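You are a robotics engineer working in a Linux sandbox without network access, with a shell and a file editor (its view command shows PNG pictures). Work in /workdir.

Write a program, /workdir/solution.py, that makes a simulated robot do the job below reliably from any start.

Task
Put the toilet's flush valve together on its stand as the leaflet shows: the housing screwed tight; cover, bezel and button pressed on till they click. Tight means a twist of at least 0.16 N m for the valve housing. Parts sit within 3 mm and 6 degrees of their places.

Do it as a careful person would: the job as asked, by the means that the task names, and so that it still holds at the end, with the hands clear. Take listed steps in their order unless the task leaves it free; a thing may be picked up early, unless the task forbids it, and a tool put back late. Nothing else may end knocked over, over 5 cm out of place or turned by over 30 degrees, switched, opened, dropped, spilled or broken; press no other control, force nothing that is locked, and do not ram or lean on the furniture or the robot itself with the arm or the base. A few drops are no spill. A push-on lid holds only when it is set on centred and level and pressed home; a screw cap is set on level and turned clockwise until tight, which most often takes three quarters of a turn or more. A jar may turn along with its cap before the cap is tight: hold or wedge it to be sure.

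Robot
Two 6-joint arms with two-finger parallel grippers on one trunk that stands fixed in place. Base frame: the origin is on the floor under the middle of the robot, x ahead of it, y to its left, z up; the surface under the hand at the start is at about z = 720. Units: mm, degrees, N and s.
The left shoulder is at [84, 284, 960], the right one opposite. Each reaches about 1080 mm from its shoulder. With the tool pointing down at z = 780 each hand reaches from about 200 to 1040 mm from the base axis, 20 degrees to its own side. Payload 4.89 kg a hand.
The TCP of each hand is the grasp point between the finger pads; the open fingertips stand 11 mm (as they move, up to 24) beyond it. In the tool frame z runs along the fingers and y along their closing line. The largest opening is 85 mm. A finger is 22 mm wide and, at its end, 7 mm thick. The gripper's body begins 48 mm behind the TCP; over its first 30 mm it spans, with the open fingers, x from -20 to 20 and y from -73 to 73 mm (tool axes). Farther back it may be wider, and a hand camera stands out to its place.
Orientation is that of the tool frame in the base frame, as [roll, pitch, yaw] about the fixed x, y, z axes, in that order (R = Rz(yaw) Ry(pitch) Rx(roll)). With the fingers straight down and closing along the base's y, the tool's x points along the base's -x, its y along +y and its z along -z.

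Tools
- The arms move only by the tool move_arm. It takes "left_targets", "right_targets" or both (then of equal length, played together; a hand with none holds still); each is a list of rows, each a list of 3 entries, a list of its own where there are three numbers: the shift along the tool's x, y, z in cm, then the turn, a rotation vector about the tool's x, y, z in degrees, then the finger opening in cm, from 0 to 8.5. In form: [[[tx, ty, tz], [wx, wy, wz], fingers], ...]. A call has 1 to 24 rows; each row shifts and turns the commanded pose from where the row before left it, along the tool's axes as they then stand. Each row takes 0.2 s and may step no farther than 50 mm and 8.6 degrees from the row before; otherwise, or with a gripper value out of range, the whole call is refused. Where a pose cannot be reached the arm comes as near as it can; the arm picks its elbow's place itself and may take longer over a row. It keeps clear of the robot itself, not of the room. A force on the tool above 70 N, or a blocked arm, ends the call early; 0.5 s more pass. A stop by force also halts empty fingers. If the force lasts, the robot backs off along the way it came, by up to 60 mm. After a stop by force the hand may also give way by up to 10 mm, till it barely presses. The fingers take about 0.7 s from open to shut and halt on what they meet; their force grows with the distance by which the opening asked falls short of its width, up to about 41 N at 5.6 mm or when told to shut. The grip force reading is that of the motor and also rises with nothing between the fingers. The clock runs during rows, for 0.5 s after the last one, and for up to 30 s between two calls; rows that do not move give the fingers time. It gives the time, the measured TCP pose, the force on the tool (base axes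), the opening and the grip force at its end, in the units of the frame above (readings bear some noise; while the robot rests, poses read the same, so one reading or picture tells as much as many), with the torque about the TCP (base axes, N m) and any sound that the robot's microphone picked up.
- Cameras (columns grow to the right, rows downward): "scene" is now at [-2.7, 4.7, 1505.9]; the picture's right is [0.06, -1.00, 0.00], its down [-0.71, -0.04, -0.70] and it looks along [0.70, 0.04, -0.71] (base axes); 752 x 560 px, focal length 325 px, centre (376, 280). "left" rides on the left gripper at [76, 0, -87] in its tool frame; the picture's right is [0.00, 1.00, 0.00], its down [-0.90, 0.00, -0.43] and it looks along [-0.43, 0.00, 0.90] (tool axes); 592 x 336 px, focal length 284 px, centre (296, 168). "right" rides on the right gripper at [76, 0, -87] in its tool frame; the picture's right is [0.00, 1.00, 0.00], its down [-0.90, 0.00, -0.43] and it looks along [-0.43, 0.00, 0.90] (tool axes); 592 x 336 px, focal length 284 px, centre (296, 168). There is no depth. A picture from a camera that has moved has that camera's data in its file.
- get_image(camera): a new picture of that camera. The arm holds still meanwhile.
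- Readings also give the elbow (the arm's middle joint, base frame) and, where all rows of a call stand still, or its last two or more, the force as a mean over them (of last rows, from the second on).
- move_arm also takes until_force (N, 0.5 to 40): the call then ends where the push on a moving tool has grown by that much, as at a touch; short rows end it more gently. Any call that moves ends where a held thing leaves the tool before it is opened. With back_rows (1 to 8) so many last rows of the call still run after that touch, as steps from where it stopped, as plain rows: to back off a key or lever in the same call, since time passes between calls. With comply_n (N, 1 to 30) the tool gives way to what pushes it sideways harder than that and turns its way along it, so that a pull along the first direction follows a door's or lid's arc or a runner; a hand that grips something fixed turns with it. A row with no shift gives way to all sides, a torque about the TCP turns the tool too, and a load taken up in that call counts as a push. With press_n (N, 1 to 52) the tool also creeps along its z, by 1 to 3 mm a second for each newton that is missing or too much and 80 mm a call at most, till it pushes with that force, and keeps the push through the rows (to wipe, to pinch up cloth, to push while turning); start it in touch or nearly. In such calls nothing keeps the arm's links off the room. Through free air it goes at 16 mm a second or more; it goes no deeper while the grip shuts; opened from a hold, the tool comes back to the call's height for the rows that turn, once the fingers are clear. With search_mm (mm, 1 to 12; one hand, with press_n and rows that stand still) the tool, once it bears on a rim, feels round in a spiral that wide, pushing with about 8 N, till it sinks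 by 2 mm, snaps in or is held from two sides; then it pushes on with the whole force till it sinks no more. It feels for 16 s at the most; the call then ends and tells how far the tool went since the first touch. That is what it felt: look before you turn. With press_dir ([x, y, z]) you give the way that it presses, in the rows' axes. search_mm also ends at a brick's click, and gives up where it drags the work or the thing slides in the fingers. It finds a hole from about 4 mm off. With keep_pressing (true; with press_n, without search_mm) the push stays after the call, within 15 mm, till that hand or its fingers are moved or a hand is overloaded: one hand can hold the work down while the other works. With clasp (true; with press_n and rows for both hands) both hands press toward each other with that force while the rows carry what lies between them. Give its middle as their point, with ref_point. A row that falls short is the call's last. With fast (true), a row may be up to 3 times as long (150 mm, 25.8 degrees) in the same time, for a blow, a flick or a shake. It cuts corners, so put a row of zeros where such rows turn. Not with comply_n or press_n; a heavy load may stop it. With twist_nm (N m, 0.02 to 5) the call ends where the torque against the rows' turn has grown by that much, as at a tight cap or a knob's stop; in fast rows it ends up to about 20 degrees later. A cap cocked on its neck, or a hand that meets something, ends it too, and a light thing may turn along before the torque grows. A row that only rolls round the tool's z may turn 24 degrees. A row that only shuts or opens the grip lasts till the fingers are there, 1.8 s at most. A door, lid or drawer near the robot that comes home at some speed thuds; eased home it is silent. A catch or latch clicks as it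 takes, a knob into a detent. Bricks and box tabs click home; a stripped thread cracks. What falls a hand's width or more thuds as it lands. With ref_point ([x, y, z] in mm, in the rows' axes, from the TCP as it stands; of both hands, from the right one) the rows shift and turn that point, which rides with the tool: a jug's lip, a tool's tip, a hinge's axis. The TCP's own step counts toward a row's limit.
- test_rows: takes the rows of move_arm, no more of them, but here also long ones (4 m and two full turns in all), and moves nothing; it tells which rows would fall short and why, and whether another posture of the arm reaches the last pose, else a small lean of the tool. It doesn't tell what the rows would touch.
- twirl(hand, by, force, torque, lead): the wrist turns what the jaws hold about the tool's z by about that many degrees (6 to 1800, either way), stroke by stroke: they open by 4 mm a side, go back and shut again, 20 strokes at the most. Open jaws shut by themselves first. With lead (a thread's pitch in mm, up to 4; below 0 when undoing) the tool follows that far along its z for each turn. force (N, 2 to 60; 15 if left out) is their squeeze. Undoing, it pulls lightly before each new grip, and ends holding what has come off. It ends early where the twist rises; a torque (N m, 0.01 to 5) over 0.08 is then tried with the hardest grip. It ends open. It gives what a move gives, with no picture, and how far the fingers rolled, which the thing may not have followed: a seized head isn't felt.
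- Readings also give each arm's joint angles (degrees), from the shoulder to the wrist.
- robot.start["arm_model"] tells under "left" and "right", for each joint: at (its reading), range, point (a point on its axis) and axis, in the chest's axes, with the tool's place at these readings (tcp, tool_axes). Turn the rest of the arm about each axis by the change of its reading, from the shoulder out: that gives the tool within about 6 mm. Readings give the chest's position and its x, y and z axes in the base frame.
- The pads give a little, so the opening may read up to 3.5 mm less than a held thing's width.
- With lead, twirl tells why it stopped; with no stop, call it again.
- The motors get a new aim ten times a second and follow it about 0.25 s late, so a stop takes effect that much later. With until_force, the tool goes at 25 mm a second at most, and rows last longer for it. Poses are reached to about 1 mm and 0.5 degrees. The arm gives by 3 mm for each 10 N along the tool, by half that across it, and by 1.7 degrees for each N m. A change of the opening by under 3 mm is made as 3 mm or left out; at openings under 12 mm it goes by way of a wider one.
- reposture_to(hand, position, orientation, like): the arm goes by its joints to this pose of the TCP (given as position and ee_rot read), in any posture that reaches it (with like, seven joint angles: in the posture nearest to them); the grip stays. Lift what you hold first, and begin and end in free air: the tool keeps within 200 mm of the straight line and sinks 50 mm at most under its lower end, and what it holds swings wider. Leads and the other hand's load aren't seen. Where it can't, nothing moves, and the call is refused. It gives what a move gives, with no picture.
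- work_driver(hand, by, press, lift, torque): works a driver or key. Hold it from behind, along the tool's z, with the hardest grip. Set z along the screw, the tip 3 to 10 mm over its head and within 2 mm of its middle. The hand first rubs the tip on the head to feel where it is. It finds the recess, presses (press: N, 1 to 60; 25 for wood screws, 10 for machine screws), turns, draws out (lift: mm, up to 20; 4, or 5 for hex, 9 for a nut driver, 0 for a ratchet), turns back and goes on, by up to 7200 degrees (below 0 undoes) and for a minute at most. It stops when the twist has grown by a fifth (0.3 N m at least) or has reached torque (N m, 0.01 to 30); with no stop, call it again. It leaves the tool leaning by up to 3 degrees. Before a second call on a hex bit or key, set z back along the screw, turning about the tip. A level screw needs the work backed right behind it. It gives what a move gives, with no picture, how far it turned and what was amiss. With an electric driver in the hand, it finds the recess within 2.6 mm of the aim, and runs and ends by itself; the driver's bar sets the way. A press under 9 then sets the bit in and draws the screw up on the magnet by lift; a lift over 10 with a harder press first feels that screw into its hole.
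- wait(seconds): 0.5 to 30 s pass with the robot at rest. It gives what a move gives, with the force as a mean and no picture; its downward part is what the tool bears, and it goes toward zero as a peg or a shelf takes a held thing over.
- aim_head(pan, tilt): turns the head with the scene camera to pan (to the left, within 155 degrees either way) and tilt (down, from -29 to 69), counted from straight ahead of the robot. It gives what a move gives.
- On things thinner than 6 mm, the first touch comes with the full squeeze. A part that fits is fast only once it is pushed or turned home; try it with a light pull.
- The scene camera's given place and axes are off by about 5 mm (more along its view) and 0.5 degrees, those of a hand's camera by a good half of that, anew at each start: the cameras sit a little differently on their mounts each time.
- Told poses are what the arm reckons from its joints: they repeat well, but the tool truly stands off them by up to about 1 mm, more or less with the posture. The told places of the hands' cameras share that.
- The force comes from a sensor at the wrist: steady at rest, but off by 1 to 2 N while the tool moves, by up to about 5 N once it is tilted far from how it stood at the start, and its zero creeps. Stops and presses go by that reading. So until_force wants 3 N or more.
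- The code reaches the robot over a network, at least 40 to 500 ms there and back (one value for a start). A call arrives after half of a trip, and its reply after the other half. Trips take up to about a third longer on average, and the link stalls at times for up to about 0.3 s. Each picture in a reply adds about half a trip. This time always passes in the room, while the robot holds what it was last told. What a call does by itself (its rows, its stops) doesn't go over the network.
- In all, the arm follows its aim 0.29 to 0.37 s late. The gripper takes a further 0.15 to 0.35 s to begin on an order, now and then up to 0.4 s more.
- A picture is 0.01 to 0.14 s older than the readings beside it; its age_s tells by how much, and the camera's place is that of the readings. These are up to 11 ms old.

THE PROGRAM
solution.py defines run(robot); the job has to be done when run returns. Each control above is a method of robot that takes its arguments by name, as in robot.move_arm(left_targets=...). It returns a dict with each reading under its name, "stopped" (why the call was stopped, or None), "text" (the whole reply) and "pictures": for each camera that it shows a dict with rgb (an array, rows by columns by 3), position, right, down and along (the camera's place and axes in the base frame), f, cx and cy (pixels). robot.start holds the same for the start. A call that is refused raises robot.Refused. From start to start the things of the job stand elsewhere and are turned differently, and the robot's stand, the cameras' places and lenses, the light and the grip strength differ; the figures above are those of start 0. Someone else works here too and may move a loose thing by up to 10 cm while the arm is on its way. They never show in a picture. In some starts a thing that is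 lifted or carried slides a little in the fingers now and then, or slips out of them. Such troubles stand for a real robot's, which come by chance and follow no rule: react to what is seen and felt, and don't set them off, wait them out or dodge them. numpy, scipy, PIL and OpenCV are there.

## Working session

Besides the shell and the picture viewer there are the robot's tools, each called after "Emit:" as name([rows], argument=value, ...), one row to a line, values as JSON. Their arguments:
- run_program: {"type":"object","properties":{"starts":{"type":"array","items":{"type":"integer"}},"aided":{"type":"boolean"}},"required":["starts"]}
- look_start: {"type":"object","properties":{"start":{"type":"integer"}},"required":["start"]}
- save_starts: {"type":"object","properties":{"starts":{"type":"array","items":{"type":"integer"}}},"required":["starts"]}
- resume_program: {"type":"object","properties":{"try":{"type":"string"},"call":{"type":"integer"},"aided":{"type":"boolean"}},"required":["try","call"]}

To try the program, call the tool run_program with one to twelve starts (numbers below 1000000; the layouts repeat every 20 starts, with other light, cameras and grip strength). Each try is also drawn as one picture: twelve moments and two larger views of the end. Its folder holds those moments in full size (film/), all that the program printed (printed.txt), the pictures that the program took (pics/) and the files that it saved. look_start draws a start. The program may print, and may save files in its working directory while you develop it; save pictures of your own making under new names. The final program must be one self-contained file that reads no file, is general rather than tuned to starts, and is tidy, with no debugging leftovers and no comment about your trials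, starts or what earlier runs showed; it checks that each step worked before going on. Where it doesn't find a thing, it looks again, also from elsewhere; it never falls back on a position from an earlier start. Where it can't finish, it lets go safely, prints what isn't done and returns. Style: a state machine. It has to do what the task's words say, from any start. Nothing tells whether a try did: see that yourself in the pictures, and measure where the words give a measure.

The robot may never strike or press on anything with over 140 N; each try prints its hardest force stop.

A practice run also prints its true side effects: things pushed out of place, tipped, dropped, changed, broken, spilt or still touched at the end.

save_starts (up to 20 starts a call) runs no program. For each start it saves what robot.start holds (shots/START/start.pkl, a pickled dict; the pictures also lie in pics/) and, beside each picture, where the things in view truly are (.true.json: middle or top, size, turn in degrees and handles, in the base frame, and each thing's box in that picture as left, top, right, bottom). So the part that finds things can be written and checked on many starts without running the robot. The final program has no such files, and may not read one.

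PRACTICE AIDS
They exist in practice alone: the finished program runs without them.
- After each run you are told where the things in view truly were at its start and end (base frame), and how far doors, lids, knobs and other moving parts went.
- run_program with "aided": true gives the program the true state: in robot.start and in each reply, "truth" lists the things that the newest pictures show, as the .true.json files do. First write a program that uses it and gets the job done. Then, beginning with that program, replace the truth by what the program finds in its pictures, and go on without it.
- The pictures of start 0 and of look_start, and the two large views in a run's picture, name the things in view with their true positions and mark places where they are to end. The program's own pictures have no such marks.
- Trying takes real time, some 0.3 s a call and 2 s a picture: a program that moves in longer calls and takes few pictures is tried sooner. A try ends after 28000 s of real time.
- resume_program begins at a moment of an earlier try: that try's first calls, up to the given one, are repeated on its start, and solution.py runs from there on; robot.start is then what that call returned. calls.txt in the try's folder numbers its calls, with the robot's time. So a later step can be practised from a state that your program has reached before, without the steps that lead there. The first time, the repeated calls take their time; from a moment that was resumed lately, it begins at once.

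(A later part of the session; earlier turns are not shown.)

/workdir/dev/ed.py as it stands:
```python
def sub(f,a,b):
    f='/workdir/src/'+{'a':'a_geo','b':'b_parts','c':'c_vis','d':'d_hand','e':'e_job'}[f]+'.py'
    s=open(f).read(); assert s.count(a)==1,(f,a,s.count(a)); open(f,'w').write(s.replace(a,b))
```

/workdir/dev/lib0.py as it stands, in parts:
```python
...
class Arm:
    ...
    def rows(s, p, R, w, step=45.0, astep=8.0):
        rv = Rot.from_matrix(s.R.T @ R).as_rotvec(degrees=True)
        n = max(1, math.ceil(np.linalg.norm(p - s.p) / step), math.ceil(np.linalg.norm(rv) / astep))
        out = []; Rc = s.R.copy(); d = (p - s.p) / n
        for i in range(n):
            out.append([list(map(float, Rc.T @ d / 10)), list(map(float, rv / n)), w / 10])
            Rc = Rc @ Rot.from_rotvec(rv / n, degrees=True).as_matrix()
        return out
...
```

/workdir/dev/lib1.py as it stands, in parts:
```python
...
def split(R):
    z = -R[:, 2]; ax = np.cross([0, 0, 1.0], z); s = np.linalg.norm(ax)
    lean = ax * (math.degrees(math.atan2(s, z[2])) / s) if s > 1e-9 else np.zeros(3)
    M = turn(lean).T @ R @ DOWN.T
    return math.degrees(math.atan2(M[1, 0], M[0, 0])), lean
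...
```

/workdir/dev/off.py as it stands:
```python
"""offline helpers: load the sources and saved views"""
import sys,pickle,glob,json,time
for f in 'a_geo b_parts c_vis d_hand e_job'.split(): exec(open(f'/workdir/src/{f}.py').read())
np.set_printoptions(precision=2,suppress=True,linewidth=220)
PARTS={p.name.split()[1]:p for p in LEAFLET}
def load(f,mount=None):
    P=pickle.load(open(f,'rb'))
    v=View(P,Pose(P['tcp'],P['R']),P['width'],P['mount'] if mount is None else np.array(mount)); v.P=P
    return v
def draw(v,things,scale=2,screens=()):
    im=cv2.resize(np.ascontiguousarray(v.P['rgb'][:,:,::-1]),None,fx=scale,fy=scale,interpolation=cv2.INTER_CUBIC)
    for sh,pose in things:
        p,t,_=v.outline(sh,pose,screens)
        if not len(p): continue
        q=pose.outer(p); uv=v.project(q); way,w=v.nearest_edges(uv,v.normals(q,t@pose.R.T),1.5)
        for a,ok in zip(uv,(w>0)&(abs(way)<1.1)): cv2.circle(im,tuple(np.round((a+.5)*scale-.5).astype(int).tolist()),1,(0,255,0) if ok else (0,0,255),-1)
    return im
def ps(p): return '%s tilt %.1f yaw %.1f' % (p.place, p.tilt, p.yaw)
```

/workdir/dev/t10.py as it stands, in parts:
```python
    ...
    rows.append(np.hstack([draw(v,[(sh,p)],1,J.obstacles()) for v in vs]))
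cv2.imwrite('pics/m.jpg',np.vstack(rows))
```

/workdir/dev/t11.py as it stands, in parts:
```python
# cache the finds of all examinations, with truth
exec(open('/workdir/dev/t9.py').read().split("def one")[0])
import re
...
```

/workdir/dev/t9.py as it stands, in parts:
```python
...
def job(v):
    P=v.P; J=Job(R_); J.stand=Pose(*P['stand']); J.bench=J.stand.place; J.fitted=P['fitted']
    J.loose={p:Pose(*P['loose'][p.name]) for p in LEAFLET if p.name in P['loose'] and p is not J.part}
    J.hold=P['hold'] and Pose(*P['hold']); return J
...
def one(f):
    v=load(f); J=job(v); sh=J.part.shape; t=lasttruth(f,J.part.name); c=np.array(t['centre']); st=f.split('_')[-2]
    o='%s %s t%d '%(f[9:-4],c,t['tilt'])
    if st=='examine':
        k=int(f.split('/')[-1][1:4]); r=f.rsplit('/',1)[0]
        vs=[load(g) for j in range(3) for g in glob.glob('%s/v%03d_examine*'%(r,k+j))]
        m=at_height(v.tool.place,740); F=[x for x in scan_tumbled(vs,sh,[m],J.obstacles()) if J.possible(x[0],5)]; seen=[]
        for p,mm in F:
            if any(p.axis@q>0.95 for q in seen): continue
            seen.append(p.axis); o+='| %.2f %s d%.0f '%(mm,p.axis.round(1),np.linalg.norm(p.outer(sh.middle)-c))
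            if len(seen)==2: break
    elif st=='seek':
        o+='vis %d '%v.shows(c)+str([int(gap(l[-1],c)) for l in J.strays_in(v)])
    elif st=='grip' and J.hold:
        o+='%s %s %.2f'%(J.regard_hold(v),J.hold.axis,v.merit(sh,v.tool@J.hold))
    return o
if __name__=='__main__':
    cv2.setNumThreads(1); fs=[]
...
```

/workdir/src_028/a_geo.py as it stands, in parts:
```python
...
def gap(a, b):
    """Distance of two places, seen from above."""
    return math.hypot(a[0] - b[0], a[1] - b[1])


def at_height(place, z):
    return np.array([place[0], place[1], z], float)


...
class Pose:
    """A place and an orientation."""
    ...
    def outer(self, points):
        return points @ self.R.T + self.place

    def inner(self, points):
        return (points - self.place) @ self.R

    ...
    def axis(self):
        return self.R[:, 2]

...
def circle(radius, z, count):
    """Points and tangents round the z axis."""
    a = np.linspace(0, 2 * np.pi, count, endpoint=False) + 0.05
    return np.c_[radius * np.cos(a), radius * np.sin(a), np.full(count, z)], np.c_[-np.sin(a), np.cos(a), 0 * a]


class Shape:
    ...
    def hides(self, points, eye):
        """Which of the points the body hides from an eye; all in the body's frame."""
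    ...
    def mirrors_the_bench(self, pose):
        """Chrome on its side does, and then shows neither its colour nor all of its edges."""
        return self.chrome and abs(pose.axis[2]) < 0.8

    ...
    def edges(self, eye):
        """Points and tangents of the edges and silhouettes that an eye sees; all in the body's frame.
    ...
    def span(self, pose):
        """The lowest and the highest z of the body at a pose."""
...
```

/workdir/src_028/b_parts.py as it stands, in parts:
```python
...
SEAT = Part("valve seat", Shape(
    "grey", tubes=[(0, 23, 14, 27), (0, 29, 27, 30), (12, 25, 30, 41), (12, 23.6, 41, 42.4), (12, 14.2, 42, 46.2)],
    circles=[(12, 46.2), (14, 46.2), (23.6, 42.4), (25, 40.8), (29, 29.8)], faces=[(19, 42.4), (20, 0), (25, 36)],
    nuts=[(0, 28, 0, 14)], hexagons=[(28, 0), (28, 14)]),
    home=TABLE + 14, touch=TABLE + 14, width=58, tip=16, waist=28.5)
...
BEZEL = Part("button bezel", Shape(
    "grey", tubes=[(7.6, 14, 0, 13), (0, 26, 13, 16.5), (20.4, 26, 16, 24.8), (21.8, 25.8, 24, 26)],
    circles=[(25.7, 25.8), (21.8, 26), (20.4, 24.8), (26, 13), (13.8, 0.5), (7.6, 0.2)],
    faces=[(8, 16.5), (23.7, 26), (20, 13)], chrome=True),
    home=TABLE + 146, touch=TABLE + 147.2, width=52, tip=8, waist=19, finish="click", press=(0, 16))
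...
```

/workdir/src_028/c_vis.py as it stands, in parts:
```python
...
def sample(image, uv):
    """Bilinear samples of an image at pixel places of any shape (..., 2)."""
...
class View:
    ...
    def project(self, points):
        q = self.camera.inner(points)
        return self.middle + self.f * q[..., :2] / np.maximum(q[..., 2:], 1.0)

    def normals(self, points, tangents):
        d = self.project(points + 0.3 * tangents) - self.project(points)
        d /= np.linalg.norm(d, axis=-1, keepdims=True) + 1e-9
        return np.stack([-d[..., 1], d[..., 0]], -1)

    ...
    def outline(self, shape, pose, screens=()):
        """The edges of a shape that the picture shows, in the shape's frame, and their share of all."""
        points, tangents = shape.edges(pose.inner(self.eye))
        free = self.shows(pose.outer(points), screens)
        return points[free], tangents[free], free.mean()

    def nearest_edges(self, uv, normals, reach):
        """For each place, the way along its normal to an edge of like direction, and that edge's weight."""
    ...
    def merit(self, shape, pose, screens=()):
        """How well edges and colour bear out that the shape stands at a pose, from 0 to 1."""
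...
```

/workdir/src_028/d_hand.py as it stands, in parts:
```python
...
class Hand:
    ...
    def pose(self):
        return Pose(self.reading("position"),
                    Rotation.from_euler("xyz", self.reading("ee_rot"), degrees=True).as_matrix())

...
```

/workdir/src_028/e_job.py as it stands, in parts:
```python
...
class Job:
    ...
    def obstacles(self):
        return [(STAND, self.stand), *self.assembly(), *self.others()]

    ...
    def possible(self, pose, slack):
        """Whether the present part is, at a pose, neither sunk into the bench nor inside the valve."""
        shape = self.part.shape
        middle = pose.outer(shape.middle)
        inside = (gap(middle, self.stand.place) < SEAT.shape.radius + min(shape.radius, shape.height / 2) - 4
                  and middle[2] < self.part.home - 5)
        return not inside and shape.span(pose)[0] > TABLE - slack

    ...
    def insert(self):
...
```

```bash
cd /workdir; for s in 25 26 28 30; do grep -B1 "^RECOVER" runs/028_start$s/log.txt | grep -v -e RECOVER -e "^--" | grep -v "n3 w" | cut -c1-150; done; echo; echo "leans reached in GRIP:"; cat runs/02[5-8]*/log.txt | awk '/^[A-Z]/{st=$1} st=="GRIP" && /until_force/' | sed -e 's/.* \([lr]\) n.*-> \(\[[^]]*\]\) yaw \([^ ]*\) lean \(\[[^]]*\]\) F \(\[[^]]*\]\) Tz \([^ ]*\).*/\1 \2 \3 \4 \5 \6/' | python3 -c "
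import sys,re,numpy as np
for l in sys.stdin:
    v=[float(x) for x in re.findall(r'-?\d+\.?\d*',l)]
    if np.hypot(v[4],v[5])>25: print(l[0],[round(x) for x in v[:6]],v[9],end=' | ')
"; cat /tmp/bash_jobs.1000/f8e2a9817d2b/rc
```

```text
    370.6 r n17 w35  -> [769.5 -70.9 934.6] yaw -0.4 lean [ 8.3 28.6] F [-1.8 -3.6 -0.4] Tz -0.33 w 35.7   TRUE [734.0, -60.0, 737.0] yaw -90.0 tilt 9
    233.2 r n23 w19  -> [661.8  24.8 934.6] yaw 36.7 lean [-21.3  24.6] F [ 0.2  2.5 -2.6] Tz 0.19 w 19.1   TRUE [638.0, -18.0, 736.0] yaw 79.0 tilt 1
    781.7 r n15 w5  -> [657.6 -23.  862.2] yaw -85.0 lean [20.1  0.9] F [-0.5  0.2 -1.3] Tz -0.06 w 4.3  3 (right hand): the held thing left the tool 
    830.4 r n23 w19  -> [662.5  22.3 934.9] yaw 35.2 lean [-21.3  24.9] F [-0.2  1.9 -1.7] Tz 0.19 w 19.1   TRUE [639.0, -20.0, 736.0] yaw 71.0 tilt 1
      hold False [-0.36  0.62 88.82] axis [-0. -0. -1.] 0.39 world [635.23 121.53 794.49] tilt 0.2 yaw 85.4
    261.8 l n17 w15  -> [460.  240.3 836.3] yaw 90.0 lean [ 0.  -0.1] F [-1.8  0.3 30.4] Tz 0.00 w 21.6   TRUE [460.0, 241.0, 776.0] yaw 80.0 tilt 1 z
      hold False [-0.36  0.62 88.82] axis [-0. -0. -1.] 0.30 world [635.92 121.38 793.59] tilt 0.3 yaw 84.8
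    807.8 l n19 w80  -> [ 676.9 -118.8  934.9] yaw -16.7 lean [-0.5 21.7] F [ 0.6 -0.2  2. ] Tz 0.03 w 80.0   TRUE [656.0, -121.0, 753.0] yaw -168.0 t
   1439.5 l n18 w33  -> [457.5 252.5 769.3] yaw 89.6 lean [-49.6   0.7] F [-1.5  0.4 -0.3] Tz 0.18 w 32.8  17 (left hand): the held thing left the too
    138.7 l n14 w78  -> [798.3  94.2 934.4] yaw -45.0 lean [11.6 16. ] F [-0.6  0.6 -0.3] Tz 0.01 w 78.0   TRUE [779.0, 108.0, 749.0] yaw 55.0 tilt 88

leans reached in GRIP:
r [616, -175, 766, -20, -25, 1] 0.13 | r [616, -174, 766, 20, -26, 1] 0.15 | r [616, -175, 765, -85, -26, 1] -0.01 | r [615, -180, 753, 60, -26, 0] 0.1 | l [699, 107, 764, 60, -25, 10] -0.11 | r [473, -120, 742, -15, -9, -34] 0.15 | r [475, -158, 755, 55, 28, -20] -0.03 | r [699, -112, 759, -20, 10, 28] -0.01 | r [678, -104, 752, -25, -15, -32] 0.19 | r [831, -31, 759, -80, 30, 5] -0.01 | r [550, -141, 759, -90, -35, 0] 0.12 | r [670, -170, 752, 70, 33, -12] 0.02 | r [507, -204, 744, 0, 0, -35] -0.18 | r [511, -210, 744, 60, 30, -18] 0.09 | r [507, -214, 759, 90, 35, 0] 0.07 | r [649, -109, 769, 30, 18, -30] -0.06 | l [703, -86, 758, 0, 0, -35] 0.0 | r [767, -147, 757, 0, 0, -35] 0.08 | l [556, -40, 751, -90, -35, 0] -0.1 | l [554, -42, 753, 90, -30, 0] -0.11 | l [557, 198, 753, -90, -35, 0] -0.11 | l [553, 197, 753, 90, -30, 0] -0.07 | l [543, 199, 753, -85, -35, -3] -0.1 | l [543, 198, 752, 95, -30, -3] -0.07 | l [553, 199, 753, -90, -35, 0] -0.07 | l [551, 198, 753, 90, -30, 0] -0.07 | l [564, 199, 752, -90, -35, 0] -0.07 | l [564, 197, 752, 90, -30, 0] -0.08 | l [554, 199, 752, -90, -35, 0] -0.08 | l [555, 197, 752, 90, -30, 0] -0.06 | l [553, 200, 752, -85, -35, -3] -0.1 | l [552, 199, 751, 95, -30, -3] -0.09 | l [552, 198, 752, -90, -35, 0] -0.09 | l [551, 197, 753, 90, -30, 0] -0.06 | l [557, 198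, 752, -90, -35, 0] -0.12 | l [549, 198, 753, 90, -30, 0] -0.13 | l [544, 198, 752, -90, -35, 0] -0.12 | l [543, 196, 752, 90, -30, 0] -0.08 | l [556, 200, 753, -90, -35, 0] -0.11 | l [553, 198, 752, 90, -30, 0] -0.04 | l [553, 194, 752, -90, -35, 0] -0.12 | l [552, 193, 753, 90, -30, 0] -0.06 | l [554, 201, 752, -90, -35, 0] -0.11 | l [663, 140, 764, 0, 0, -35] 0.04 | l [664, 144, 764, -30, -17, -31] 0.01 | l [664, 136, 764, 30, 18, -30] 0.09 | l [667, 148, 764, -60, -30, -18] 0.05 | l [668, 133, 764, 60, 30, -18] 0.08 | l [673, 149, 764, -90, -35, 0] 0.11 | l [677, 133, 764, 115, 32, 15] -0.04 | l [677, 143, 764, 0, 0, 30] 0.19 | l [676, 141, 764, -30, 15, 26] 0.05 | l [676, 148, 764, 30, -15, 26] 0.27 | l [674, 138, 764, -60, 26, 15] -0.1 | l [673, 151, 764, 60, -26, 15] 0.25 | l [670, 138, 763, -90, 30, 0] -0.04 | l [671, 152, 764, 90, -30, 0] 0.16 | l [672, 138, 764, -120, 26, -15] 0.0 | l [673, 152, 765, 120, -26, -15] 0.04 | l [682, 152, 764, -125, -28, 20] 0.28 | l [669, 145, 764, 0, 0, -35] 0.09 | l [670, 145, 764, 0, 0, -35] 0.08 | l [670, 144, 764, 0, 0, -35] 0.14 | l [672, 144, 764, 0, 0, -35] 0.04 | l [611, 139, 763, 0, 0, -35] -0.04 | l [614, 143, 764, -30, -17, -30] -0.03 | l [614, 135, 764, 30, 18, -30] 0.02 | l [616, 144, 764, -60, -30, -18] 0.02 | l [617, 130, 764, 60, 30, -18] 0.05 | l [622, 145, 763, -90, -35, 0] 0.07 | l [625, 130, 764, 115, 32, 15] 0.04 | l [628, 137, 764, 0, 0, 30] -0.04 | l [628, 134, 764, -30, 15, 26] -0.08 | l [626, 144, 764, 30, -15, 26] -0.02 | l [624, 133, 764, -60, 26, 15] 0.03 | l [625, 146, 764, 60, -26, 15] 0.04 | l [620, 131, 764, -90, 30, 0] 0.12 | l [622, 146, 765, 90, -30, 0] 0.03 | l [619, 134, 764, -120, 26, -15] 0.12 | l [622, 147, 764, 120, -26, -15] 0.0 | l [630, 148, 764, -120, -30, 17] 0.06 | l [618, 141, 764,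 0, 0, -35] -0.08 | l [618, 141, 764, 0, 0, -35] -0.03 | l [618, 140, 764, 0, 0, -35] -0.03 | l [619, 140, 764, 0, 0, -35] -0.03 | l [604, -86, 760, 0, 0, -35] 0.02 | r [666, -147, 756, 0, 0, -35] 0.11 | l [604, 60, 767, 27, 8, -35] -0.02 | l [702, -86, 758, 0, 0, -35] -0.03 | r [767, -148, 756, 0, 0, -35] 0.09 | l [549, -42, 752, -90, -35, 0] -0.14 | r [654, -187, 758, 0, 0, -35] -0.03 | r [506, -91, 750, 0, 0, -35] 0.01 | r [512, -152, 756, 90, 35, 0] -0.03 | r [715, -247, 757, 0, 0, -35] 0.0 | r [511, -159, 752, 90, 35, 0] 0.02 | r [507, -143, 745, -55, -29, -20] 0.16 | r [522, -140, 752, -90, -35, 0] 0.12 | r [604, -185, 758, 0, 0, -35] -0.07 | r [459, -134, 756, -90, -35, 0] -0.18 | r [455, -144, 743, -20, -12, -33] -0.02 | r [476, -211, 754, 125, 29, 20] 0.03 | r [667, -245, 757, 0, 0, -35] -0.04 | r [468, -251, 751, 105, 34, 9] -0.03 | r [451, -147, 746, 0, 0, -35] -0.06 | r [457, -140, 751, -90, -35, 0] -0.12 | l [604, -86, 759, 0, 0, -35] -0.01 | l [481, 112, 754, 125, 29, 20] 0.01 | r [666, -146, 758, 0, 0, -35] 0.13 | l [464, -47, 753, -90, -35, 0] -0.13 | r [619, -256, 752, -5, -3, -35] -0.02 | r [466, -180, 757, -90, -35, 0] 0.17 | r [643, -78, 900, -5, 2, 29] -0.01 | r [592, -220, 750, 0, 0, 30] 0.04 | r [573, -229, 750, 0, 0, -35] 0.03 | r [616, -365, 756, 0, 0, 30] -0.05 | r [602, -381, 754, 0, 0, 30] -0.05 | r [598, -244, 760, 10, 13, 32] -0.08 | r [597, -239, 751, 0, 0, 30] -0.1 | r [584, -382, 752, 0, 0, -35] 0.04 | r [578, -236, 751, 0, 0, -35] 0.12 | r [581, -244, 751, 0, 0, -35] 0.09 | r [582, -246, 749, 0, 0, -35] 0.09 | r [585, -274, 752, 5, 3, -35] 0.12 | r [561, -108, 751, 90, 35, 0] -0.26 | r [903, -230, 758, -45, -25, -24] -0.17 | r [685, -59, 752, 65, 32, -15] -0.14 | r [559, -94, 743, -65, -32, -15] -0.06 | r [561, -95, 758, -90, -35, 0] -0.04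 | l [714, 93, 759, 110, -32, -13] 0.07 | r [621, -4, 763, 0, 0, -36] 0.17 | r [649, -3, 763, 0, 0, 34] 0.23 | r [624, 0, 763, 85, -35, 2] 0.02 | r [642, 5, 762, -40, -22, -27] 0.11 | r [627, 2, 761, -111, -32, 11] 0.15 | r [658, 1, 761, 110, -33, -13] 0.0 | r [638, 2, 761, -20, -12, -33] 0.19 | r [647, 0, 761, -60, -30, -18] 0.07 | r [464, -195, 749, -90, -35, 0] 0.02 | r [746, 1, 789, -20, -11, -34] 0.15 | r [762, 0, 744, -50, -27, -23] 0.05 | r [563, -152, 749, 90, 35, 0] -0.02 | r [561, -101, 749, 90, 35, 0] -0.04 | r [742, -132, 766, 8, -5, -36] 0.08 | l [459, 240, 749, 85, 35, -3] 0.08 | l [650, -121, 761, 0, 0, -35] -0.1 | l [651, -118, 761, -43, -16, -32] -0.04 | l [652, -123, 760, 43, 17, -32] -0.13 | l [452, 237, 743, 0, 0, -35] -0.08 | l [462, 234, 759, 85, 35, -3] 0.12 | l [606, -8, 753, 40, 22, -27] 0.0 | l [666, -90, 755, 10, 6, -35] -0.06 | l [459, 231, 751, 90, 35, 0] 0.12 | l [507, 130, 759, 90, 35, 0] 0.01 | l [500, 128, 749, 30, 17, -31] 0.1 | cat: /tmp/bash_jobs.1000/f8e2a9817d2b/rc: No such file or directory
```

```bash
ps aux | grep t11 | head; ls -la /workdir/dev/exam.pkl
```

```text
agent     8830  0.0  0.0   4320  2692 ?        S    23:09   0:00 grep t11ls: cannot access '/workdir/dev/exam.pkl': No such file or directory
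```

```bash
cd /workdir; export OMP_NUM_THREADS=1 OPENBLAS_NUM_THREADS=1
cat > dev/t12.py <<'E'
exec(open('/workdir/dev/t9.py').read().split("def one")[0])
def feats(v,sh,pose,scr):
    p,t,share=v.outline(sh,pose,scr)
    if len(p)<30: return [0,0,0]
    q=pose.outer(p); uv=v.project(q); n=v.normals(q,t@pose.R.T)
    def met(d):
        way,w=v.nearest_edges(uv+d*n,n,1.5); ok=(w>0)&(abs(way)<1.1); return ok.mean(),(ok*w).mean()
    m,w=met(0); ch=np.mean([met(d)[0] for d in (-7,-4,4,7)])
    return [m,w,ch]
def one(e):
    vs=[load(f) for f in e['fs']]; J=job(vs[0]); sh=J.part.shape; t=e['t']
    F=[(Pose(p,R),m) for p,R,m in e['F']]; F=[x for x in F if J.possible(x[0],5)]
    if not F: return None
    p,m=F[0]; d=np.linalg.norm(p.outer(sh.middle)-t['centre']); dt=abs(p.tilt-t['tilt'])
    if J.part.reversible: dt=min(dt,abs(180-p.tilt-t['tilt']))
    f=np.mean([feats(v,sh,p,J.obstacles()) for v in vs],0); ms=[v.merit(sh,p,J.obstacles()) for v in vs]
    return dict(n=e['fs'][0][5:-4].replace('_examine','').replace('start',''),part=J.part.name.split()[1],m=m,d=d,dt=dt,tilt=p.tilt,f=f,ms=ms,low=sh.span(p)[0],g=gap(p.outer(sh.middle),J.stand.place),c=p.outer(sh.middle))
if __name__=='__main__':
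    cv2.setNumThreads(1)
    with Pool(2) as P: R=[r for r in P.map(one,pickle.load(open('dev/exam.pkl','rb')),4) if r]
    pickle.dump(R,open('dev/exam2.pkl','wb'))
E
time python3 dev/t12.py; python3 - <<'E'
import pickle,numpy as np
np.set_printoptions(precision=2,suppress=True,linewidth=220)
R=pickle.load(open('/workdir/dev/exam2.pkl','rb'))
for part in 'seat seal piston housing float cover ring bezel button'.split():
    T=[r for r in R if r['part']==part and r['d']<5 and r['dt']<12]; F=[r for r in R if r['part']==part and not(r['d']<5 and r['dt']<12)]
    print(part,'true',len(T),np.sort([r['m'] for r in T])[:8],'false',len(F),np.sort([r['m'] for r in F])[::-1][:8])
print('false >0.5')
for r in R:
    if not(r['d']<5 and r['dt']<12) and r['m']>0.52: print(r['n'],'m%.2f d%.0f dt%.0f t%.0f low%.0f g%.0f'%(r['m'],r['d'],r['dt'],r['tilt'],r['low'],r['g']),r['f'],np.array(r['ms']))
print('true chrome lying / weak')
for r in R:
    if (r['d']<5 and r['dt']<12) and (r['m']<0.66 or r['part'] in('bezel','button') and 36<r['tilt']<144): print(r['n'],'m%.2f d%.0f dt%.0f t%.0f low%.0f g%.0f'%(r['m'],r['d'],r['dt'],r['tilt'],r['low'],r['g']),r['f'],np.array(r['ms']))
E
```

```text
seat true 20 [0.65 0.67 0.68 0.69 0.7  0.72 0.72 0.72] false 16 [0.4  0.4  0.36 0.36 0.32 0.32 0.29 0.28]
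seal true 37 [0.9  0.92 0.92 0.92 0.92 0.93 0.93 0.93] false 2 [0.13 0.04]
piston true 26 [0.76 0.76 0.77 0.77 0.77 0.77 0.78 0.79] false 5 [0.36 0.32 0.31 0.28 0.28]
housing true 16 [0.78 0.8  0.81 0.82 0.82 0.83 0.84 0.84] false 31 [0.36 0.35 0.31 0.26 0.26 0.26 0.26 0.25]
float true 12 [0.82 0.84 0.85 0.85 0.86 0.87 0.91 0.91] false 6 [0.13 0.12 0.08 0.04 0.03 0.01]
cover true 29 [0.73 0.73 0.74 0.74 0.76 0.77 0.78 0.78] false 4 [0.8  0.42 0.42 0.39]
ring true 11 [0.86 0.86 0.86 0.88 0.9  0.91 0.92 0.92] false 6 [0.12 0.07 0.05 0.04 0.04 0.01]
bezel true 40 [0.62 0.64 0.68 0.68 0.69 0.69 0.69 0.69] false 52 [0.73 0.71 0.67 0.67 0.61 0.6  0.56 0.56]
button true 46 [0.66 0.67 0.68 0.68 0.69 0.7  0.7  0.71] false 62 [0.87 0.77 0.68 0.68 0.64 0.63 0.63 0.63]
false >0.5
024_1/v156_button m0.56 d119 dt11 t101 low716 g159 [0.48 0.29 0.14] [0.53 0.63 0.53]
024_15/v131_bezel m0.53 d144 dt8 t98 low720 g179 [0.45 0.27 0.19] [0.35 0.69 0.56]
024_15/v156_bezel m0.56 d328 dt18 t72 low736 g281 [0.48 0.3  0.11] [0.18 0.76 0.74]
024_15/v175_bezel m0.60 d542 dt18 t108 low720 g531 [0.51 0.3  0.14] [0.37 0.7  0.72]
025_19/v118_bezel m0.61 d200 dt82 t82 low740 g39 [0.51 0.41 0.22] [0.48 0.42 0.91]
025_19/v127_bezel m0.52 d196 dt84 t84 low716 g38 [0.45 0.34 0.24] [0.37 0.46 0.74]
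025_21/v091_bezel m0.73 d4 dt37 t41 low715 g84 [0.62 0.44 0.34] [0.84 0.54 0.81]
026_41/v166_button m0.52 d116 dt11 t101 low718 g155 [0.44 0.32 0.14] [0.25 0.68 0.64]
027_35/v051_bezel m0.71 d18 dt87 t177 low717 g210 [0.71 0.55 0.35] [0.73 0.69 0.72]
027_35/v067_bezel m0.56 d2 dt27 t27 low716 g154 [0.56 0.42 0.35] [0.57 0.59 0.52]
027_35/v081_button m0.87 d97 dt89 t179 low719 g213 [0.87 0.67 0.24] [0.86 0.85 0.89]
027_41/v051_bezel m0.53 d212 dt26 t76 low715 g160 [0.45 0.19 0.22] [0.38 0.72 0.48]
028_16/v103_button m0.77 d471 dt2 t178 low873 g1 [0.77 0.6  0.34] [0.74 0.72 0.86]
028_16/v110_button m0.53 d381 dt104 t76 low716 g152 [0.45 0.3  0.2 ] [0.64 0.48 0.46]
028_16/v114_button m0.61 d378 dt79 t101 low717 g161 [0.52 0.39 0.16] [0.39 0.86 0.58]
028_16/v118_button m0.57 d310 dt80 t100 low717 g306 [0.49 0.38 0.12] [0.44 0.53 0.75]
028_16/v122_button m0.58 d309 dt85 t95 low720 g305 [0.49 0.39 0.13] [0.41 0.5  0.83]
028_16/v143_button m0.63 d372 dt81 t99 low718 g162 [0.54 0.42 0.18] [0.48 0.72 0.7 ]
028_16/v147_button m0.68 d369 dt79 t101 low717 g168 [0.58 0.43 0.16] [0.55 0.86 0.63]
028_16/v151_button m0.62 d369 dt79 t101 low715 g167 [0.53 0.4  0.19] [0.45 0.7  0.7 ]
028_16/v155_button m0.58 d309 dt80 t100 low718 g306 [0.5  0.39 0.11] [0.49 0.46 0.8 ]
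028_16/v159_button m0.57 d371 dt80 t100 low716 g164 [0.49 0.37 0.2 ] [0.5  0.53 0.68]
028_16/v163_button m0.54 d304 dt81 t99 low719 g308 [0.46 0.37 0.11] [0.45 0.58 0.61]
028_16/v167_button m0.64 d363 dt77 t103 low716 g172 [0.54 0.41 0.18] [0.56 0.81 0.55]
028_16/v171_button m0.63 d290 dt106 t74 low720 g298 [0.54 0.28 0.16] [0.41 0.72 0.77]
028_16/v175_button m0.63 d363 dt80 t100 low717 g171 [0.54 0.41 0.17] [0.44 0.9  0.57]
028_16/v179_button m0.68 d360 dt79 t101 low716 g174 [0.58 0.43 0.19] [0.55 0.82 0.68]
028_16/v183_button m0.56 d359 dt80 t100 low718 g173 [0.48 0.36 0.16] [0.48 0.45 0.75]
028_16/v187_button m0.56 d345 dt104 t76 low719 g198 [0.48 0.35 0.22] [0.63 0.82 0.24]
028_16/v191_button m0.53 d341 dt105 t75 low722 g205 [0.45 0.33 0.19] [0.6  0.82 0.17]
028_25/v098_cover m0.80 d136 dt17 t179 low719 g212 [0.8  0.65 0.26] [0.84 0.77 0.81]
028_26/v186_bezel m0.67 d261 dt176 t176 low717 g151 [0.67 0.49 0.33] [0.69 0.68 0.63]
028_26/v193_bezel m0.67 d261 dt176 t176 low718 g153 [0.67 0.49 0.32] [0.71 0.62 0.69]
true chrome lying / weak
024_1/v012_seat m0.65 d2 dt1 t104 low718 g203 [0.65 0.44 0.2 ] [0.67 0.52 0.76]
024_1/v126_button m0.84 d1 dt1 t91 low719 g210 [0.71 0.45 0.16] [0.69 0.93 0.89]
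024_15/v107_bezel m0.71 d1 dt1 t91 low720 g208 [0.6  0.4  0.18] [0.63 0.76 0.73]
025_17/v112_bezel m0.64 d2 dt4 t176 low717 g235 [0.64 0.5  0.33] [0.7  0.64 0.59]
025_17/v120_bezel m0.83 d1 dt0 t50 low720 g250 [0.7  0.55 0.29] [0.83 0.87 0.79]
026_22/v063_button m0.75 d2 dt1 t89 low718 g214 [0.63 0.4  0.15] [0.74 0.76 0.74]
026_22/v069_button m0.68 d1 dt2 t92 low720 g216 [0.58 0.35 0.17] [0.57 0.67 0.82]
026_22/v073_button m0.76 d2 dt2 t92 low720 g212 [0.64 0.38 0.16] [0.6  0.88 0.8 ]
026_22/v083_button m0.80 d1 dt1 t91 low720 g216 [0.68 0.41 0.12] [0.77 0.89 0.76]
026_22/v087_button m0.79 d1 dt2 t92 low720 g223 [0.67 0.4  0.14] [0.7  0.88 0.78]
026_22/v095_button m0.66 d3 dt1 t89 low718 g224 [0.56 0.37 0.14] [0.79 0.62 0.56]
026_22/v099_button m0.77 d1 dt1 t91 low720 g215 [0.65 0.38 0.15] [0.62 0.9  0.79]
026_22/v105_button m0.71 d1 dt2 t92 low720 g219 [0.6  0.37 0.14] [0.66 0.73 0.74]
026_22/v109_button m0.72 d2 dt1 t91 low720 g208 [0.61 0.37 0.15] [0.59 0.78 0.78]
026_22/v114_button m0.70 d2 dt0 t90 low719 g209 [0.59 0.35 0.14] [0.66 0.8  0.64]
026_22/v118_button m0.76 d1 dt2 t92 low720 g217 [0.64 0.4  0.14] [0.71 0.78 0.78]
026_22/v123_button m0.72 d1 dt2 t92 low719 g217 [0.61 0.36 0.15] [0.57 0.84 0.75]
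026_22/v127_button m0.74 d1 dt2 t92 low720 g218 [0.63 0.38 0.12] [0.68 0.86 0.68]
026_22/v132_button m0.69 d3 dt1 t89 low718 g219 [0.58 0.38 0.15] [0.77 0.69 0.6 ]
026_22/v136_button m0.77 d2 dt2 t92 low720 g218 [0.66 0.4  0.15] [0.67 0.86 0.79]
026_22/v147_button m0.77 d2 dt2 t92 low720 g217 [0.65 0.38 0.16] [0.65 0.86 0.79]
026_22/v151_button m0.79 d1 dt1 t91 low720 g213 [0.67 0.39 0.13] [0.81 0.79 0.78]
026_22/v159_button m0.70 d1 dt1 t91 low719 g219 [0.59 0.36 0.15] [0.77 0.65 0.68]
026_22/v163_button m0.75 d2 dt2 t92 low719 g223 [0.64 0.4  0.17] [0.75 0.74 0.76]
026_22/v168_button m0.72 d2 dt2 t92 low719 g223 [0.61 0.35 0.14] [0.57 0.83 0.76]
026_22/v172_button m0.72 d2 dt2 t92 low720 g213 [0.61 0.36 0.15] [0.51 0.9  0.75]
026_22/v177_button m0.72 d1 dt0 t90 low719 g218 [0.61 0.36 0.14] [0.74 0.69 0.72]
026_22/v181_button m0.80 d2 dt2 t92 low720 g215 [0.68 0.41 0.16] [0.66 0.99 0.74]
026_22/v186_button m0.75 d2 dt2 t92 low720 g214 [0.64 0.39 0.16] [0.71 0.72 0.81]
026_22/v190_button m0.68 d2 dt1 t91 low719 g217 [0.58 0.34 0.14] [0.65 0.7  0.7 ]
026_41/v060_button m0.67 d1 dt3 t87 low720 g206 [0.57 0.37 0.2 ] [0.51 0.73 0.75]
027_22/v060_button m0.74 d2 dt2 t92 low720 g220 [0.63 0.38 0.15] [0.63 0.74 0.85]
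027_23/v055_bezel m0.73 d2 dt1 t91 low720 g203 [0.62 0.51 0.19] [0.59 0.8  0.81]
027_23/v068_button m0.88 d1 dt1 t89 low719 g212 [0.75 0.57 0.18] [0.76 0.92 0.96]
027_23/v076_button m0.87 d1 dt2 t88 low720 g202 [0.74 0.56 0.17] [0.72 0.96 0.94]
027_35/v047_bezel m0.74 d1 dt1 t91 low719 g207 [0.63 0.49 0.19] [0.67 0.82 0.73]
027_35/v059_bezel m0.85 d1 dt1 t51 low720 g239 [0.72 0.56 0.25] [0.8  0.94 0.8 ]
027_35/v077_button m0.82 d1 dt2 t88 low719 g273 [0.7 0.5 0.2] [0.77 0.76 0.94]
027_35/v085_button m0.82 d2 dt1 t91 low719 g215 [0.7  0.49 0.18] [0.76 0.82 0.88]
027_41/v057_bezel m0.74 d0 dt1 t51 low720 g168 [0.63 0.48 0.25] [0.72 0.84 0.67]
027_41/v070_button m0.74 d1 dt1 t89 low719 g212 [0.63 0.4  0.2 ] [0.72 0.74 0.75]
028_16/v089_bezel m0.74 d2 dt0 t90 low720 g207 [0.63 0.51 0.22] [0.68 0.79 0.77]
028_27/v103_bezel m0.62 d1 dt9 t9 low718 g211 [0.62 0.44 0.34] [0.64 0.64 0.58]
028_28/v169_button m0.83 d2 dt1 t89 low718 g214 [0.7  0.44 0.15] [0.85 0.88 0.76]
real	0m53.181s
user	1m35.643s
sys	0m5.027s
```

```bash
cd /workdir; export OMP_NUM_THREADS=1 OPENBLAS_NUM_THREADS=1
cat > dev/t13.py <<'E'
exec(open('/workdir/dev/t9.py').read().split("def one")[0])
E_=pickle.load(open('dev/exam.pkl','rb')); rows=[]
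for key in sys.argv[1:]:
    r,n=key.split('/'); e=[e for e in E_ if r.replace('_','_start')+'/'+n in e['fs'][0]][0]
    vs=[load(f) for f in e['fs']]; J=job(vs[0]); sh=J.part.shape
    p=[Pose(p,R) for p,R,m in e['F'] if J.possible(Pose(p,R),5)][0]; row=[]
    for v in vs:
        im=draw(v,[(sh,p)],1); c=np.round(v.project(p.outer(sh.middle))).astype(int); im=cv2.copyMakeBorder(im,100,100,100,100,0)
        row.append(im[c[1]+25:c[1]+175,c[0]+25:c[0]+175].copy())
    cv2.putText(row[0],key,(2,12),0,0.45,(0,255,255),1); rows.append(np.hstack(row))
while len(rows)%3: rows.append(rows[0]*0)
cv2.imwrite('pics/m.jpg',np.vstack([np.hstack(rows[i:i+3]) for i in range(0,len(rows),3)]))
E
python3 dev/t13.py 028_16/v147 028_16/v171 028_16/v122 028_26/v186 025_19/v118 024_15/v175 026_22/v095 026_41/v060 027_23/v068 027_23/v055 025_21/v091 027_35/v051
```

```text
(no output)
```

View /workdir/pics/m.jpg

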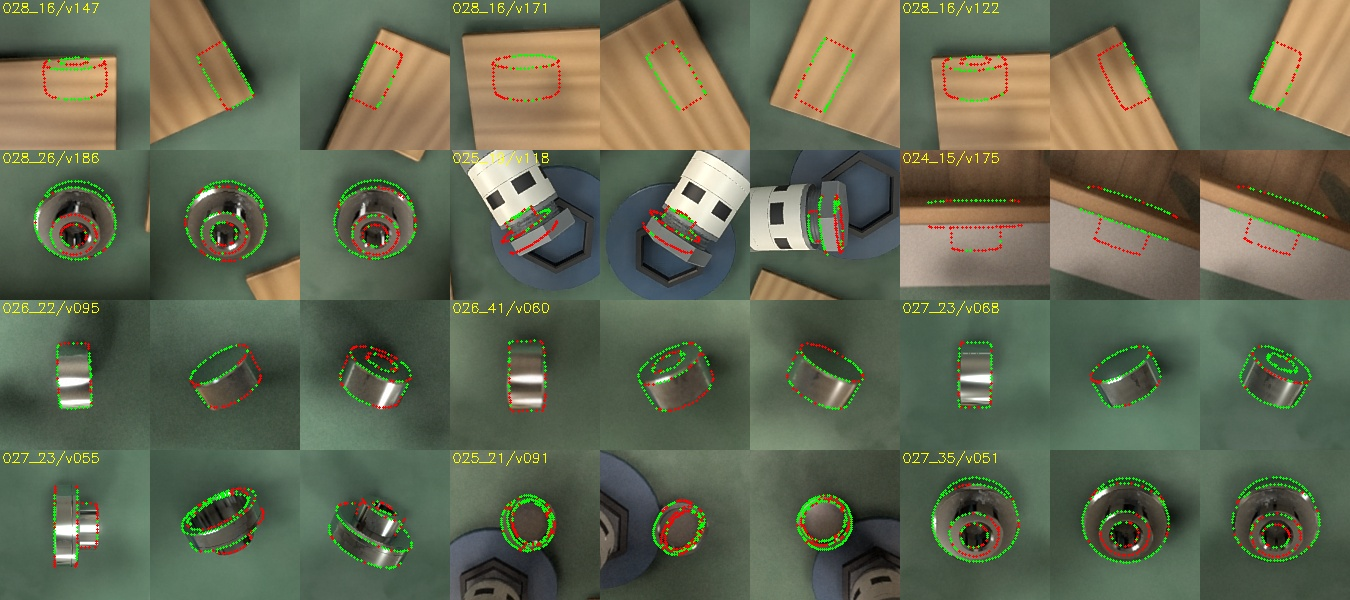

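```bash
cd /workdir; export OMP_NUM_THREADS=1 OPENBLAS_NUM_THREADS=1
cat > dev/t14.py <<'E'
exec(open('/workdir/dev/t9.py').read().split("def one")[0])
def one(e):
    if not e['fs'][0].endswith(('bezel.pkl','button.pkl')): return
    vs=[load(f) for f in e['fs']]; J=job(vs[0]); sh=J.part.shape; t=e['t']
    F=[(Pose(p,R),m) for p,R,m in e['F']]; F=[x for x in F if J.possible(x[0],5)]
    if not F or not sh.mirrors_the_bench(F[0][0]) or F[0][1]<0.45: return None
    p,m=F[0]; d=np.linalg.norm(p.outer(sh.middle)-t['centre'])
    zs=(17,21) if J.part is BEZEL else (6,12)
    w=np.vstack([circle(sh.radius,z,24)[0] for z in zs]); o=[]
    for lim in (0.3,0.6):
        ww=w[(w*[1,1,0])@p.R[2]/sh.radius>lim]
        o.append([sample(v.tints['grey'],v.project(p.outer(ww[~sh.hides(ww,p.inner(v.eye))]))).mean() for v in vs])
    return '%d %s m%.2f t%.0f %s'%(d<5,e['fs'][0][5:-4].replace('_examine','').replace('start',''),m,p.tilt,np.array(o).ravel())
if __name__=='__main__':
    cv2.setNumThreads(1)
    with Pool(2) as P: R=[r for r in P.map(one,pickle.load(open('dev/exam.pkl','rb')),4) if r]
    print('\n'.join(sorted(R)))
E
python3 dev/t14.py 2>/dev/null
```

```text
0 024_1/v156_button m0.56 t101 [0. 0. 0. 0. 0. 0.]
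0 024_1/v160_button m0.50 t100 [0. 0. 0. 0. 0. 0.]
0 024_1/v167_button m0.45 t92 [0.3  0.82 0.   0.36 0.96 0.  ]
0 024_15/v131_bezel m0.53 t98 [0. 0. 0. 0. 0. 0.]
0 024_15/v135_bezel m0.45 t96 [0. 0. 0. 0. 0. 0.]
0 024_15/v152_bezel m0.45 t75 [0.06 1.   1.   0.   1.   1.  ]
0 024_15/v156_bezel m0.56 t72 [0. 0. 0. 0. 0. 0.]
0 024_15/v175_bezel m0.60 t108 [0. 0. 0. 0. 0. 0.]
0 025_19/v118_bezel m0.61 t82 [0.8  1.   0.95 0.86 1.   1.  ]
0 025_19/v123_bezel m0.50 t107 [1. 1. 1. 1. 1. 1.]
0 025_19/v127_bezel m0.52 t84 [1.   0.89 1.   1.   1.   1.  ]
0 025_19/v131_bezel m0.47 t76 [1.   0.95 1.   1.   1.   1.  ]
0 025_19/v135_bezel m0.46 t77 [1.   0.89 1.   1.   1.   1.  ]
0 026_41/v166_button m0.52 t101 [0. 0. 0. 0. 0. 0.]
0 026_41/v177_button m0.49 t84 [0.45 0.   0.   0.5  0.   0.  ]
0 026_41/v208_button m0.49 t104 [0.   0.   0.15 0.   0.   0.07]
0 027_41/v051_bezel m0.53 t76 [0. 0. 0. 0. 0. 0.]
0 028_16/v107_button m0.47 t75 [0. 0. 0. 0. 0. 0.]
0 028_16/v110_button m0.53 t76 [0. 0. 0. 0. 0. 0.]
0 028_16/v114_button m0.61 t101 [0. 0. 0. 0. 0. 0.]
0 028_16/v118_button m0.57 t100 [0. 0. 0. 0. 0. 0.]
0 028_16/v122_button m0.58 t95 [0. 0. 0. 0. 0. 0.]
0 028_16/v136_button m0.46 t61 [0.18 0.78 0.   0.16 0.93 0.  ]
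0 028_16/v143_button m0.63 t99 [0. 0. 0. 0. 0. 0.]
0 028_16/v147_button m0.68 t101 [0. 0. 0. 0. 0. 0.]
0 028_16/v151_button m0.62 t101 [0. 0. 0. 0. 0. 0.]
0 028_16/v155_button m0.58 t100 [0.   0.   0.01 0.   0.   0.  ]
0 028_16/v159_button m0.57 t100 [0. 0. 0. 0. 0. 0.]
0 028_16/v163_button m0.54 t99 [0. 0. 0. 0. 0. 0.]
0 028_16/v167_button m0.64 t103 [0. 0. 0. 0. 0. 0.]
0 028_16/v171_button m0.63 t74 [0. 0. 0. 0. 0. 0.]
0 028_16/v175_button m0.63 t100 [0. 0. 0. 0. 0. 0.]
0 028_16/v179_button m0.68 t101 [0. 0. 0. 0. 0. 0.]
0 028_16/v183_button m0.56 t100 [0. 0. 0. 0. 0. 0.]
0 028_16/v187_button m0.56 t76 [0. 0. 0. 0. 0. 0.]
0 028_16/v191_button m0.53 t75 [0. 0. 0. 0. 0. 0.]
0 028_16/v194_button m0.50 t102 [0. 0. 0. 0. 0. 0.]
0 028_16/v198_button m0.47 t61 [0. 0. 0. 0. 0. 0.]
0 028_16/v210_button m0.48 t100 [0. 0. 0. 0. 0. 0.]
1 024_1/v126_button m0.84 t91 [0.72 0.67 0.67 0.79 0.86 0.86]
1 024_15/v107_bezel m0.71 t91 [0.8  0.6  0.7  0.89 0.86 1.  ]
1 025_17/v120_bezel m0.83 t50 [0.26 0.1  0.67 0.22 0.   1.  ]
1 025_21/v091_bezel m0.73 t41 [1. 1. 1. 1. 1. 1.]
1 026_22/v063_button m0.75 t89 [0.7  0.7  0.77 0.85 0.86 0.96]
1 026_22/v069_button m0.68 t92 [0.6  0.7  0.74 0.71 0.86 0.91]
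1 026_22/v073_button m0.76 t92 [0.76 0.51 0.7  0.88 0.64 0.86]
1 026_22/v083_button m0.80 t91 [0.85 0.61 0.78 0.91 0.64 0.86]
1 026_22/v087_button m0.79 t92 [0.73 0.6  0.67 0.9  0.71 0.86]
1 026_22/v095_button m0.66 t89 [0.9  0.6  0.69 1.   0.71 0.9 ]
1 026_22/v099_button m0.77 t91 [0.77 0.54 0.7  0.92 0.64 0.86]
1 026_22/v105_button m0.71 t92 [0.8  0.6  0.7  0.93 0.71 0.86]
1 026_22/v109_button m0.72 t91 [0.78 0.54 0.64 0.86 0.63 0.85]
1 026_22/v114_button m0.70 t90 [0.69 0.54 0.7  0.84 0.63 0.86]
1 026_22/v118_button m0.76 t92 [0.76 0.54 0.7  0.88 0.63 0.85]
1 026_22/v123_button m0.72 t92 [0.75 0.55 0.7  0.89 0.64 0.86]
1 026_22/v127_button m0.74 t92 [0.76 0.55 0.68 0.9  0.64 0.86]
1 026_22/v132_button m0.69 t89 [0.89 0.54 0.7  1.   0.67 0.88]
1 026_22/v136_button m0.77 t92 [0.8  0.52 0.69 0.93 0.6  0.86]
1 026_22/v147_button m0.77 t92 [0.79 0.49 0.69 0.92 0.58 0.86]
1 026_22/v151_button m0.79 t91 [0.79 0.47 0.67 0.88 0.52 0.81]
1 026_22/v159_button m0.70 t91 [0.83 0.66 0.78 0.89 0.71 0.86]
1 026_22/v163_button m0.75 t92 [0.82 0.65 0.73 0.89 0.7  0.86]
1 026_22/v168_button m0.72 t92 [0.89 0.63 0.72 0.93 0.7  0.86]
1 026_22/v172_button m0.72 t92 [0.8  0.55 0.7  0.93 0.64 0.86]
1 026_22/v177_button m0.72 t90 [0.8  0.52 0.7  0.93 0.6  0.86]
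1 026_22/v181_button m0.80 t92 [0.65 0.51 0.7  0.78 0.58 0.86]
1 026_22/v186_button m0.75 t92 [0.78 0.66 0.77 0.86 0.71 0.86]
1 026_22/v190_button m0.68 t91 [0.8  0.55 0.7  0.93 0.64 0.86]
1 026_41/v060_button m0.67 t87 [0.79 0.64 0.69 0.88 0.92 0.99]
1 027_22/v060_button m0.74 t92 [0.78 0.71 0.79 0.86 0.86 1.  ]
1 027_23/v055_bezel m0.73 t91 [0.78 0.6  0.7  0.86 0.86 1.  ]
1 027_23/v068_button m0.88 t89 [0.65 0.7  0.74 0.79 0.86 0.92]
1 027_23/v076_button m0.87 t88 [0.63 0.62 0.67 0.75 0.86 0.87]
1 027_35/v047_bezel m0.74 t91 [0.78 0.61 0.7  0.86 0.87 1.  ]
1 027_35/v059_bezel m0.85 t51 [0.66 0.42 0.67 0.83 0.5  1.  ]
1 027_35/v077_button m0.82 t88 [0.83 0.7  0.6  0.9  0.86 0.86]
1 027_35/v085_button m0.82 t91 [0.67 0.66 0.63 0.82 0.86 0.86]
1 027_41/v057_bezel m0.74 t51 [0.74 0.5  0.75 0.83 0.5  1.  ]
1 027_41/v070_button m0.74 t89 [0.74 0.63 0.68 0.93 0.91 0.98]
1 028_16/v089_bezel m0.74 t90 [0.7  0.68 0.77 0.86 0.86 0.99]
1 028_28/v169_button m0.83 t89 [0.87 0.62 0.67 0.93 0.71 0.86]
```

```bash
cd /workdir; export OMP_NUM_THREADS=1 OPENBLAS_NUM_THREADS=1
python3 - <<'E'
import sys; sys.path.insert(0,'dev')
from ed import sub
sub('a','''    def mirrors_the_bench(self, pose):
        """Chrome on its side does, and then shows neither its colour nor all of its edges."""
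        return self.chrome and abs(pose.axis[2]) < 0.8

    def skin(self, pose, eye):
        """Points in the base frame at which an eye sees the body's own colour."""
        seen = ~self.hides(self.faces, pose.inner(eye)) & (not self.mirrors_the_bench(pose))
        return pose.outer(self.faces[seen])
''','''    def mirrors_the_bench(self, pose):
        """Chrome on its side does, and then does not show all of its edges."""
        return self.chrome and abs(pose.axis[2]) < 0.8

    def skin(self, pose, eye):
        """Points in the base frame at which an eye sees the body's colour. Chrome has it only where it faces up."""
        seen = ~self.hides(self.faces, pose.inner(eye))
        if self.chrome:
            across = self.faces[:, :2] / self.radius
            seen &= np.where(np.hypot(*across.T) > 0.99, across @ pose.R[2, :2], abs(pose.axis[2])) > 0.55
        return pose.outer(self.faces[seen])
''')
sub('b','faces=[(8, 16.5), (23.7, 26), (20, 13)], chrome=True','faces=[(8, 16.5), (23.7, 26), (20, 13), (26, 17), (26, 21)], chrome=True')
sub('b','faces=[(4, 19), (14.5, 19), (12, 0)], chrome=True','faces=[(4, 19), (14.5, 19), (12, 0), (20, 6), (20, 12)], chrome=True')
E
cat > dev/t14.py <<'E'
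exec(open('/workdir/dev/t9.py').read().split("def one")[0])
def one(e):
    if not e['fs'][0].endswith(('bezel.pkl','button.pkl')): return
    vs=[load(f) for f in e['fs']]; J=job(vs[0]); sh=J.part.shape; t=e['t']
    F=[(Pose(p,R),m) for p,R,m in e['F']]; F=[x for x in F if J.possible(x[0],5)]
    if not F or F[0][1]<0.45: return None
    p,m=F[0]; d=np.linalg.norm(p.outer(sh.middle)-t['centre'])
    ms=np.array([v.merit(sh,p,J.obstacles()) for v in vs])
    if d<5 and ms.mean()>m-0.02 or d>5 and ms.mean()<0.4: return
    return '%d %s m%.2f t%.0f %.2f %s'%(d<5,e['fs'][0][5:-4].replace('_examine','').replace('start',''),m,p.tilt,ms.mean(),ms)
if __name__=='__main__':
    cv2.setNumThreads(1)
    with Pool(2) as P: R=[r for r in P.map(one,pickle.load(open('dev/exam.pkl','rb')),4) if r]
    print('\n'.join(sorted(R)))
E
python3 dev/t14.py 2>/dev/null
```

```text
0 025_19/v118_bezel m0.61 t82 0.61 [0.48 0.42 0.91]
0 025_19/v123_bezel m0.50 t107 0.50 [0.61 0.29 0.61]
0 025_19/v127_bezel m0.52 t84 0.52 [0.37 0.46 0.74]
0 025_19/v131_bezel m0.47 t76 0.47 [0.38 0.34 0.69]
0 025_19/v135_bezel m0.46 t77 0.46 [0.37 0.42 0.61]
0 027_35/v051_bezel m0.71 t177 0.71 [0.73 0.69 0.72]
0 027_35/v081_button m0.87 t179 0.87 [0.86 0.85 0.89]
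0 028_16/v103_button m0.77 t178 0.77 [0.74 0.72 0.86]
0 028_26/v186_bezel m0.67 t176 0.67 [0.69 0.68 0.63]
0 028_26/v193_bezel m0.67 t176 0.67 [0.71 0.62 0.69]
```

```bash
cd /workdir; export OMP_NUM_THREADS=1 OPENBLAS_NUM_THREADS=1
python3 - <<'E'
import sys; sys.path.insert(0,'dev')
from ed import sub
sub('e','''        middle = pose.outer(shape.middle)
        inside = (gap(middle, self.stand.place) < SEAT.shape.radius + min(shape.radius, shape.height / 2) - 4
                  and middle[2] < self.part.home - 5)
''','''        middle, core = pose.outer(shape.middle), min(shape.radius, shape.height / 2) - 5
        inside = gap(middle, self.stand.place) < SEAT.shape.radius + core and middle[2] < self.part.home + core
''')
E
cat > dev/t15.py <<'E'
exec(open('/workdir/dev/t9.py').read().split("def one")[0])
def one(e):
    P=pickle.load(open(e['fs'][0],'rb'))
    if gap(e['place'],P['stand'][0])>45: return
    vs=[load(f) for f in e['fs']]; J=job(vs[0]); sh=J.part.shape; t=e['t']
    F=[(Pose(p,R),m) for p,R,m in e['F']]; F0=F[0]; F=[x for x in F if J.possible(x[0],5)]
    d0=np.linalg.norm(F0[0].outer(sh.middle)-t['centre'])
    if not F: return 'none %s d0 %.0f'%(e['fs'][0][5:-4],d0) if d0<8 else None
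    p,m=F[0]; d=np.linalg.norm(p.outer(sh.middle)-t['centre'])
    ms=np.array([v.merit(sh,p,J.obstacles()) for v in vs])
    if d>5 and ms.mean()<0.42 and d0>8: return
    return '%d %s t%.0f %.2f %s %s d0 %.0f'%(d<5,e['fs'][0][5:-4].replace('_examine','').replace('start',''),p.tilt,ms.mean(),ms,p.outer(sh.middle)-at_height(J.stand.place,0),d0)
if __name__=='__main__':
    cv2.setNumThreads(1)
    with Pool(2) as P: R=[r for r in P.map(one,pickle.load(open('dev/exam.pkl','rb')),4) if r]
    print('\n'.join(sorted(R)))
E
python3 dev/t15.py 2>/dev/null
```

```text
(no output)
```

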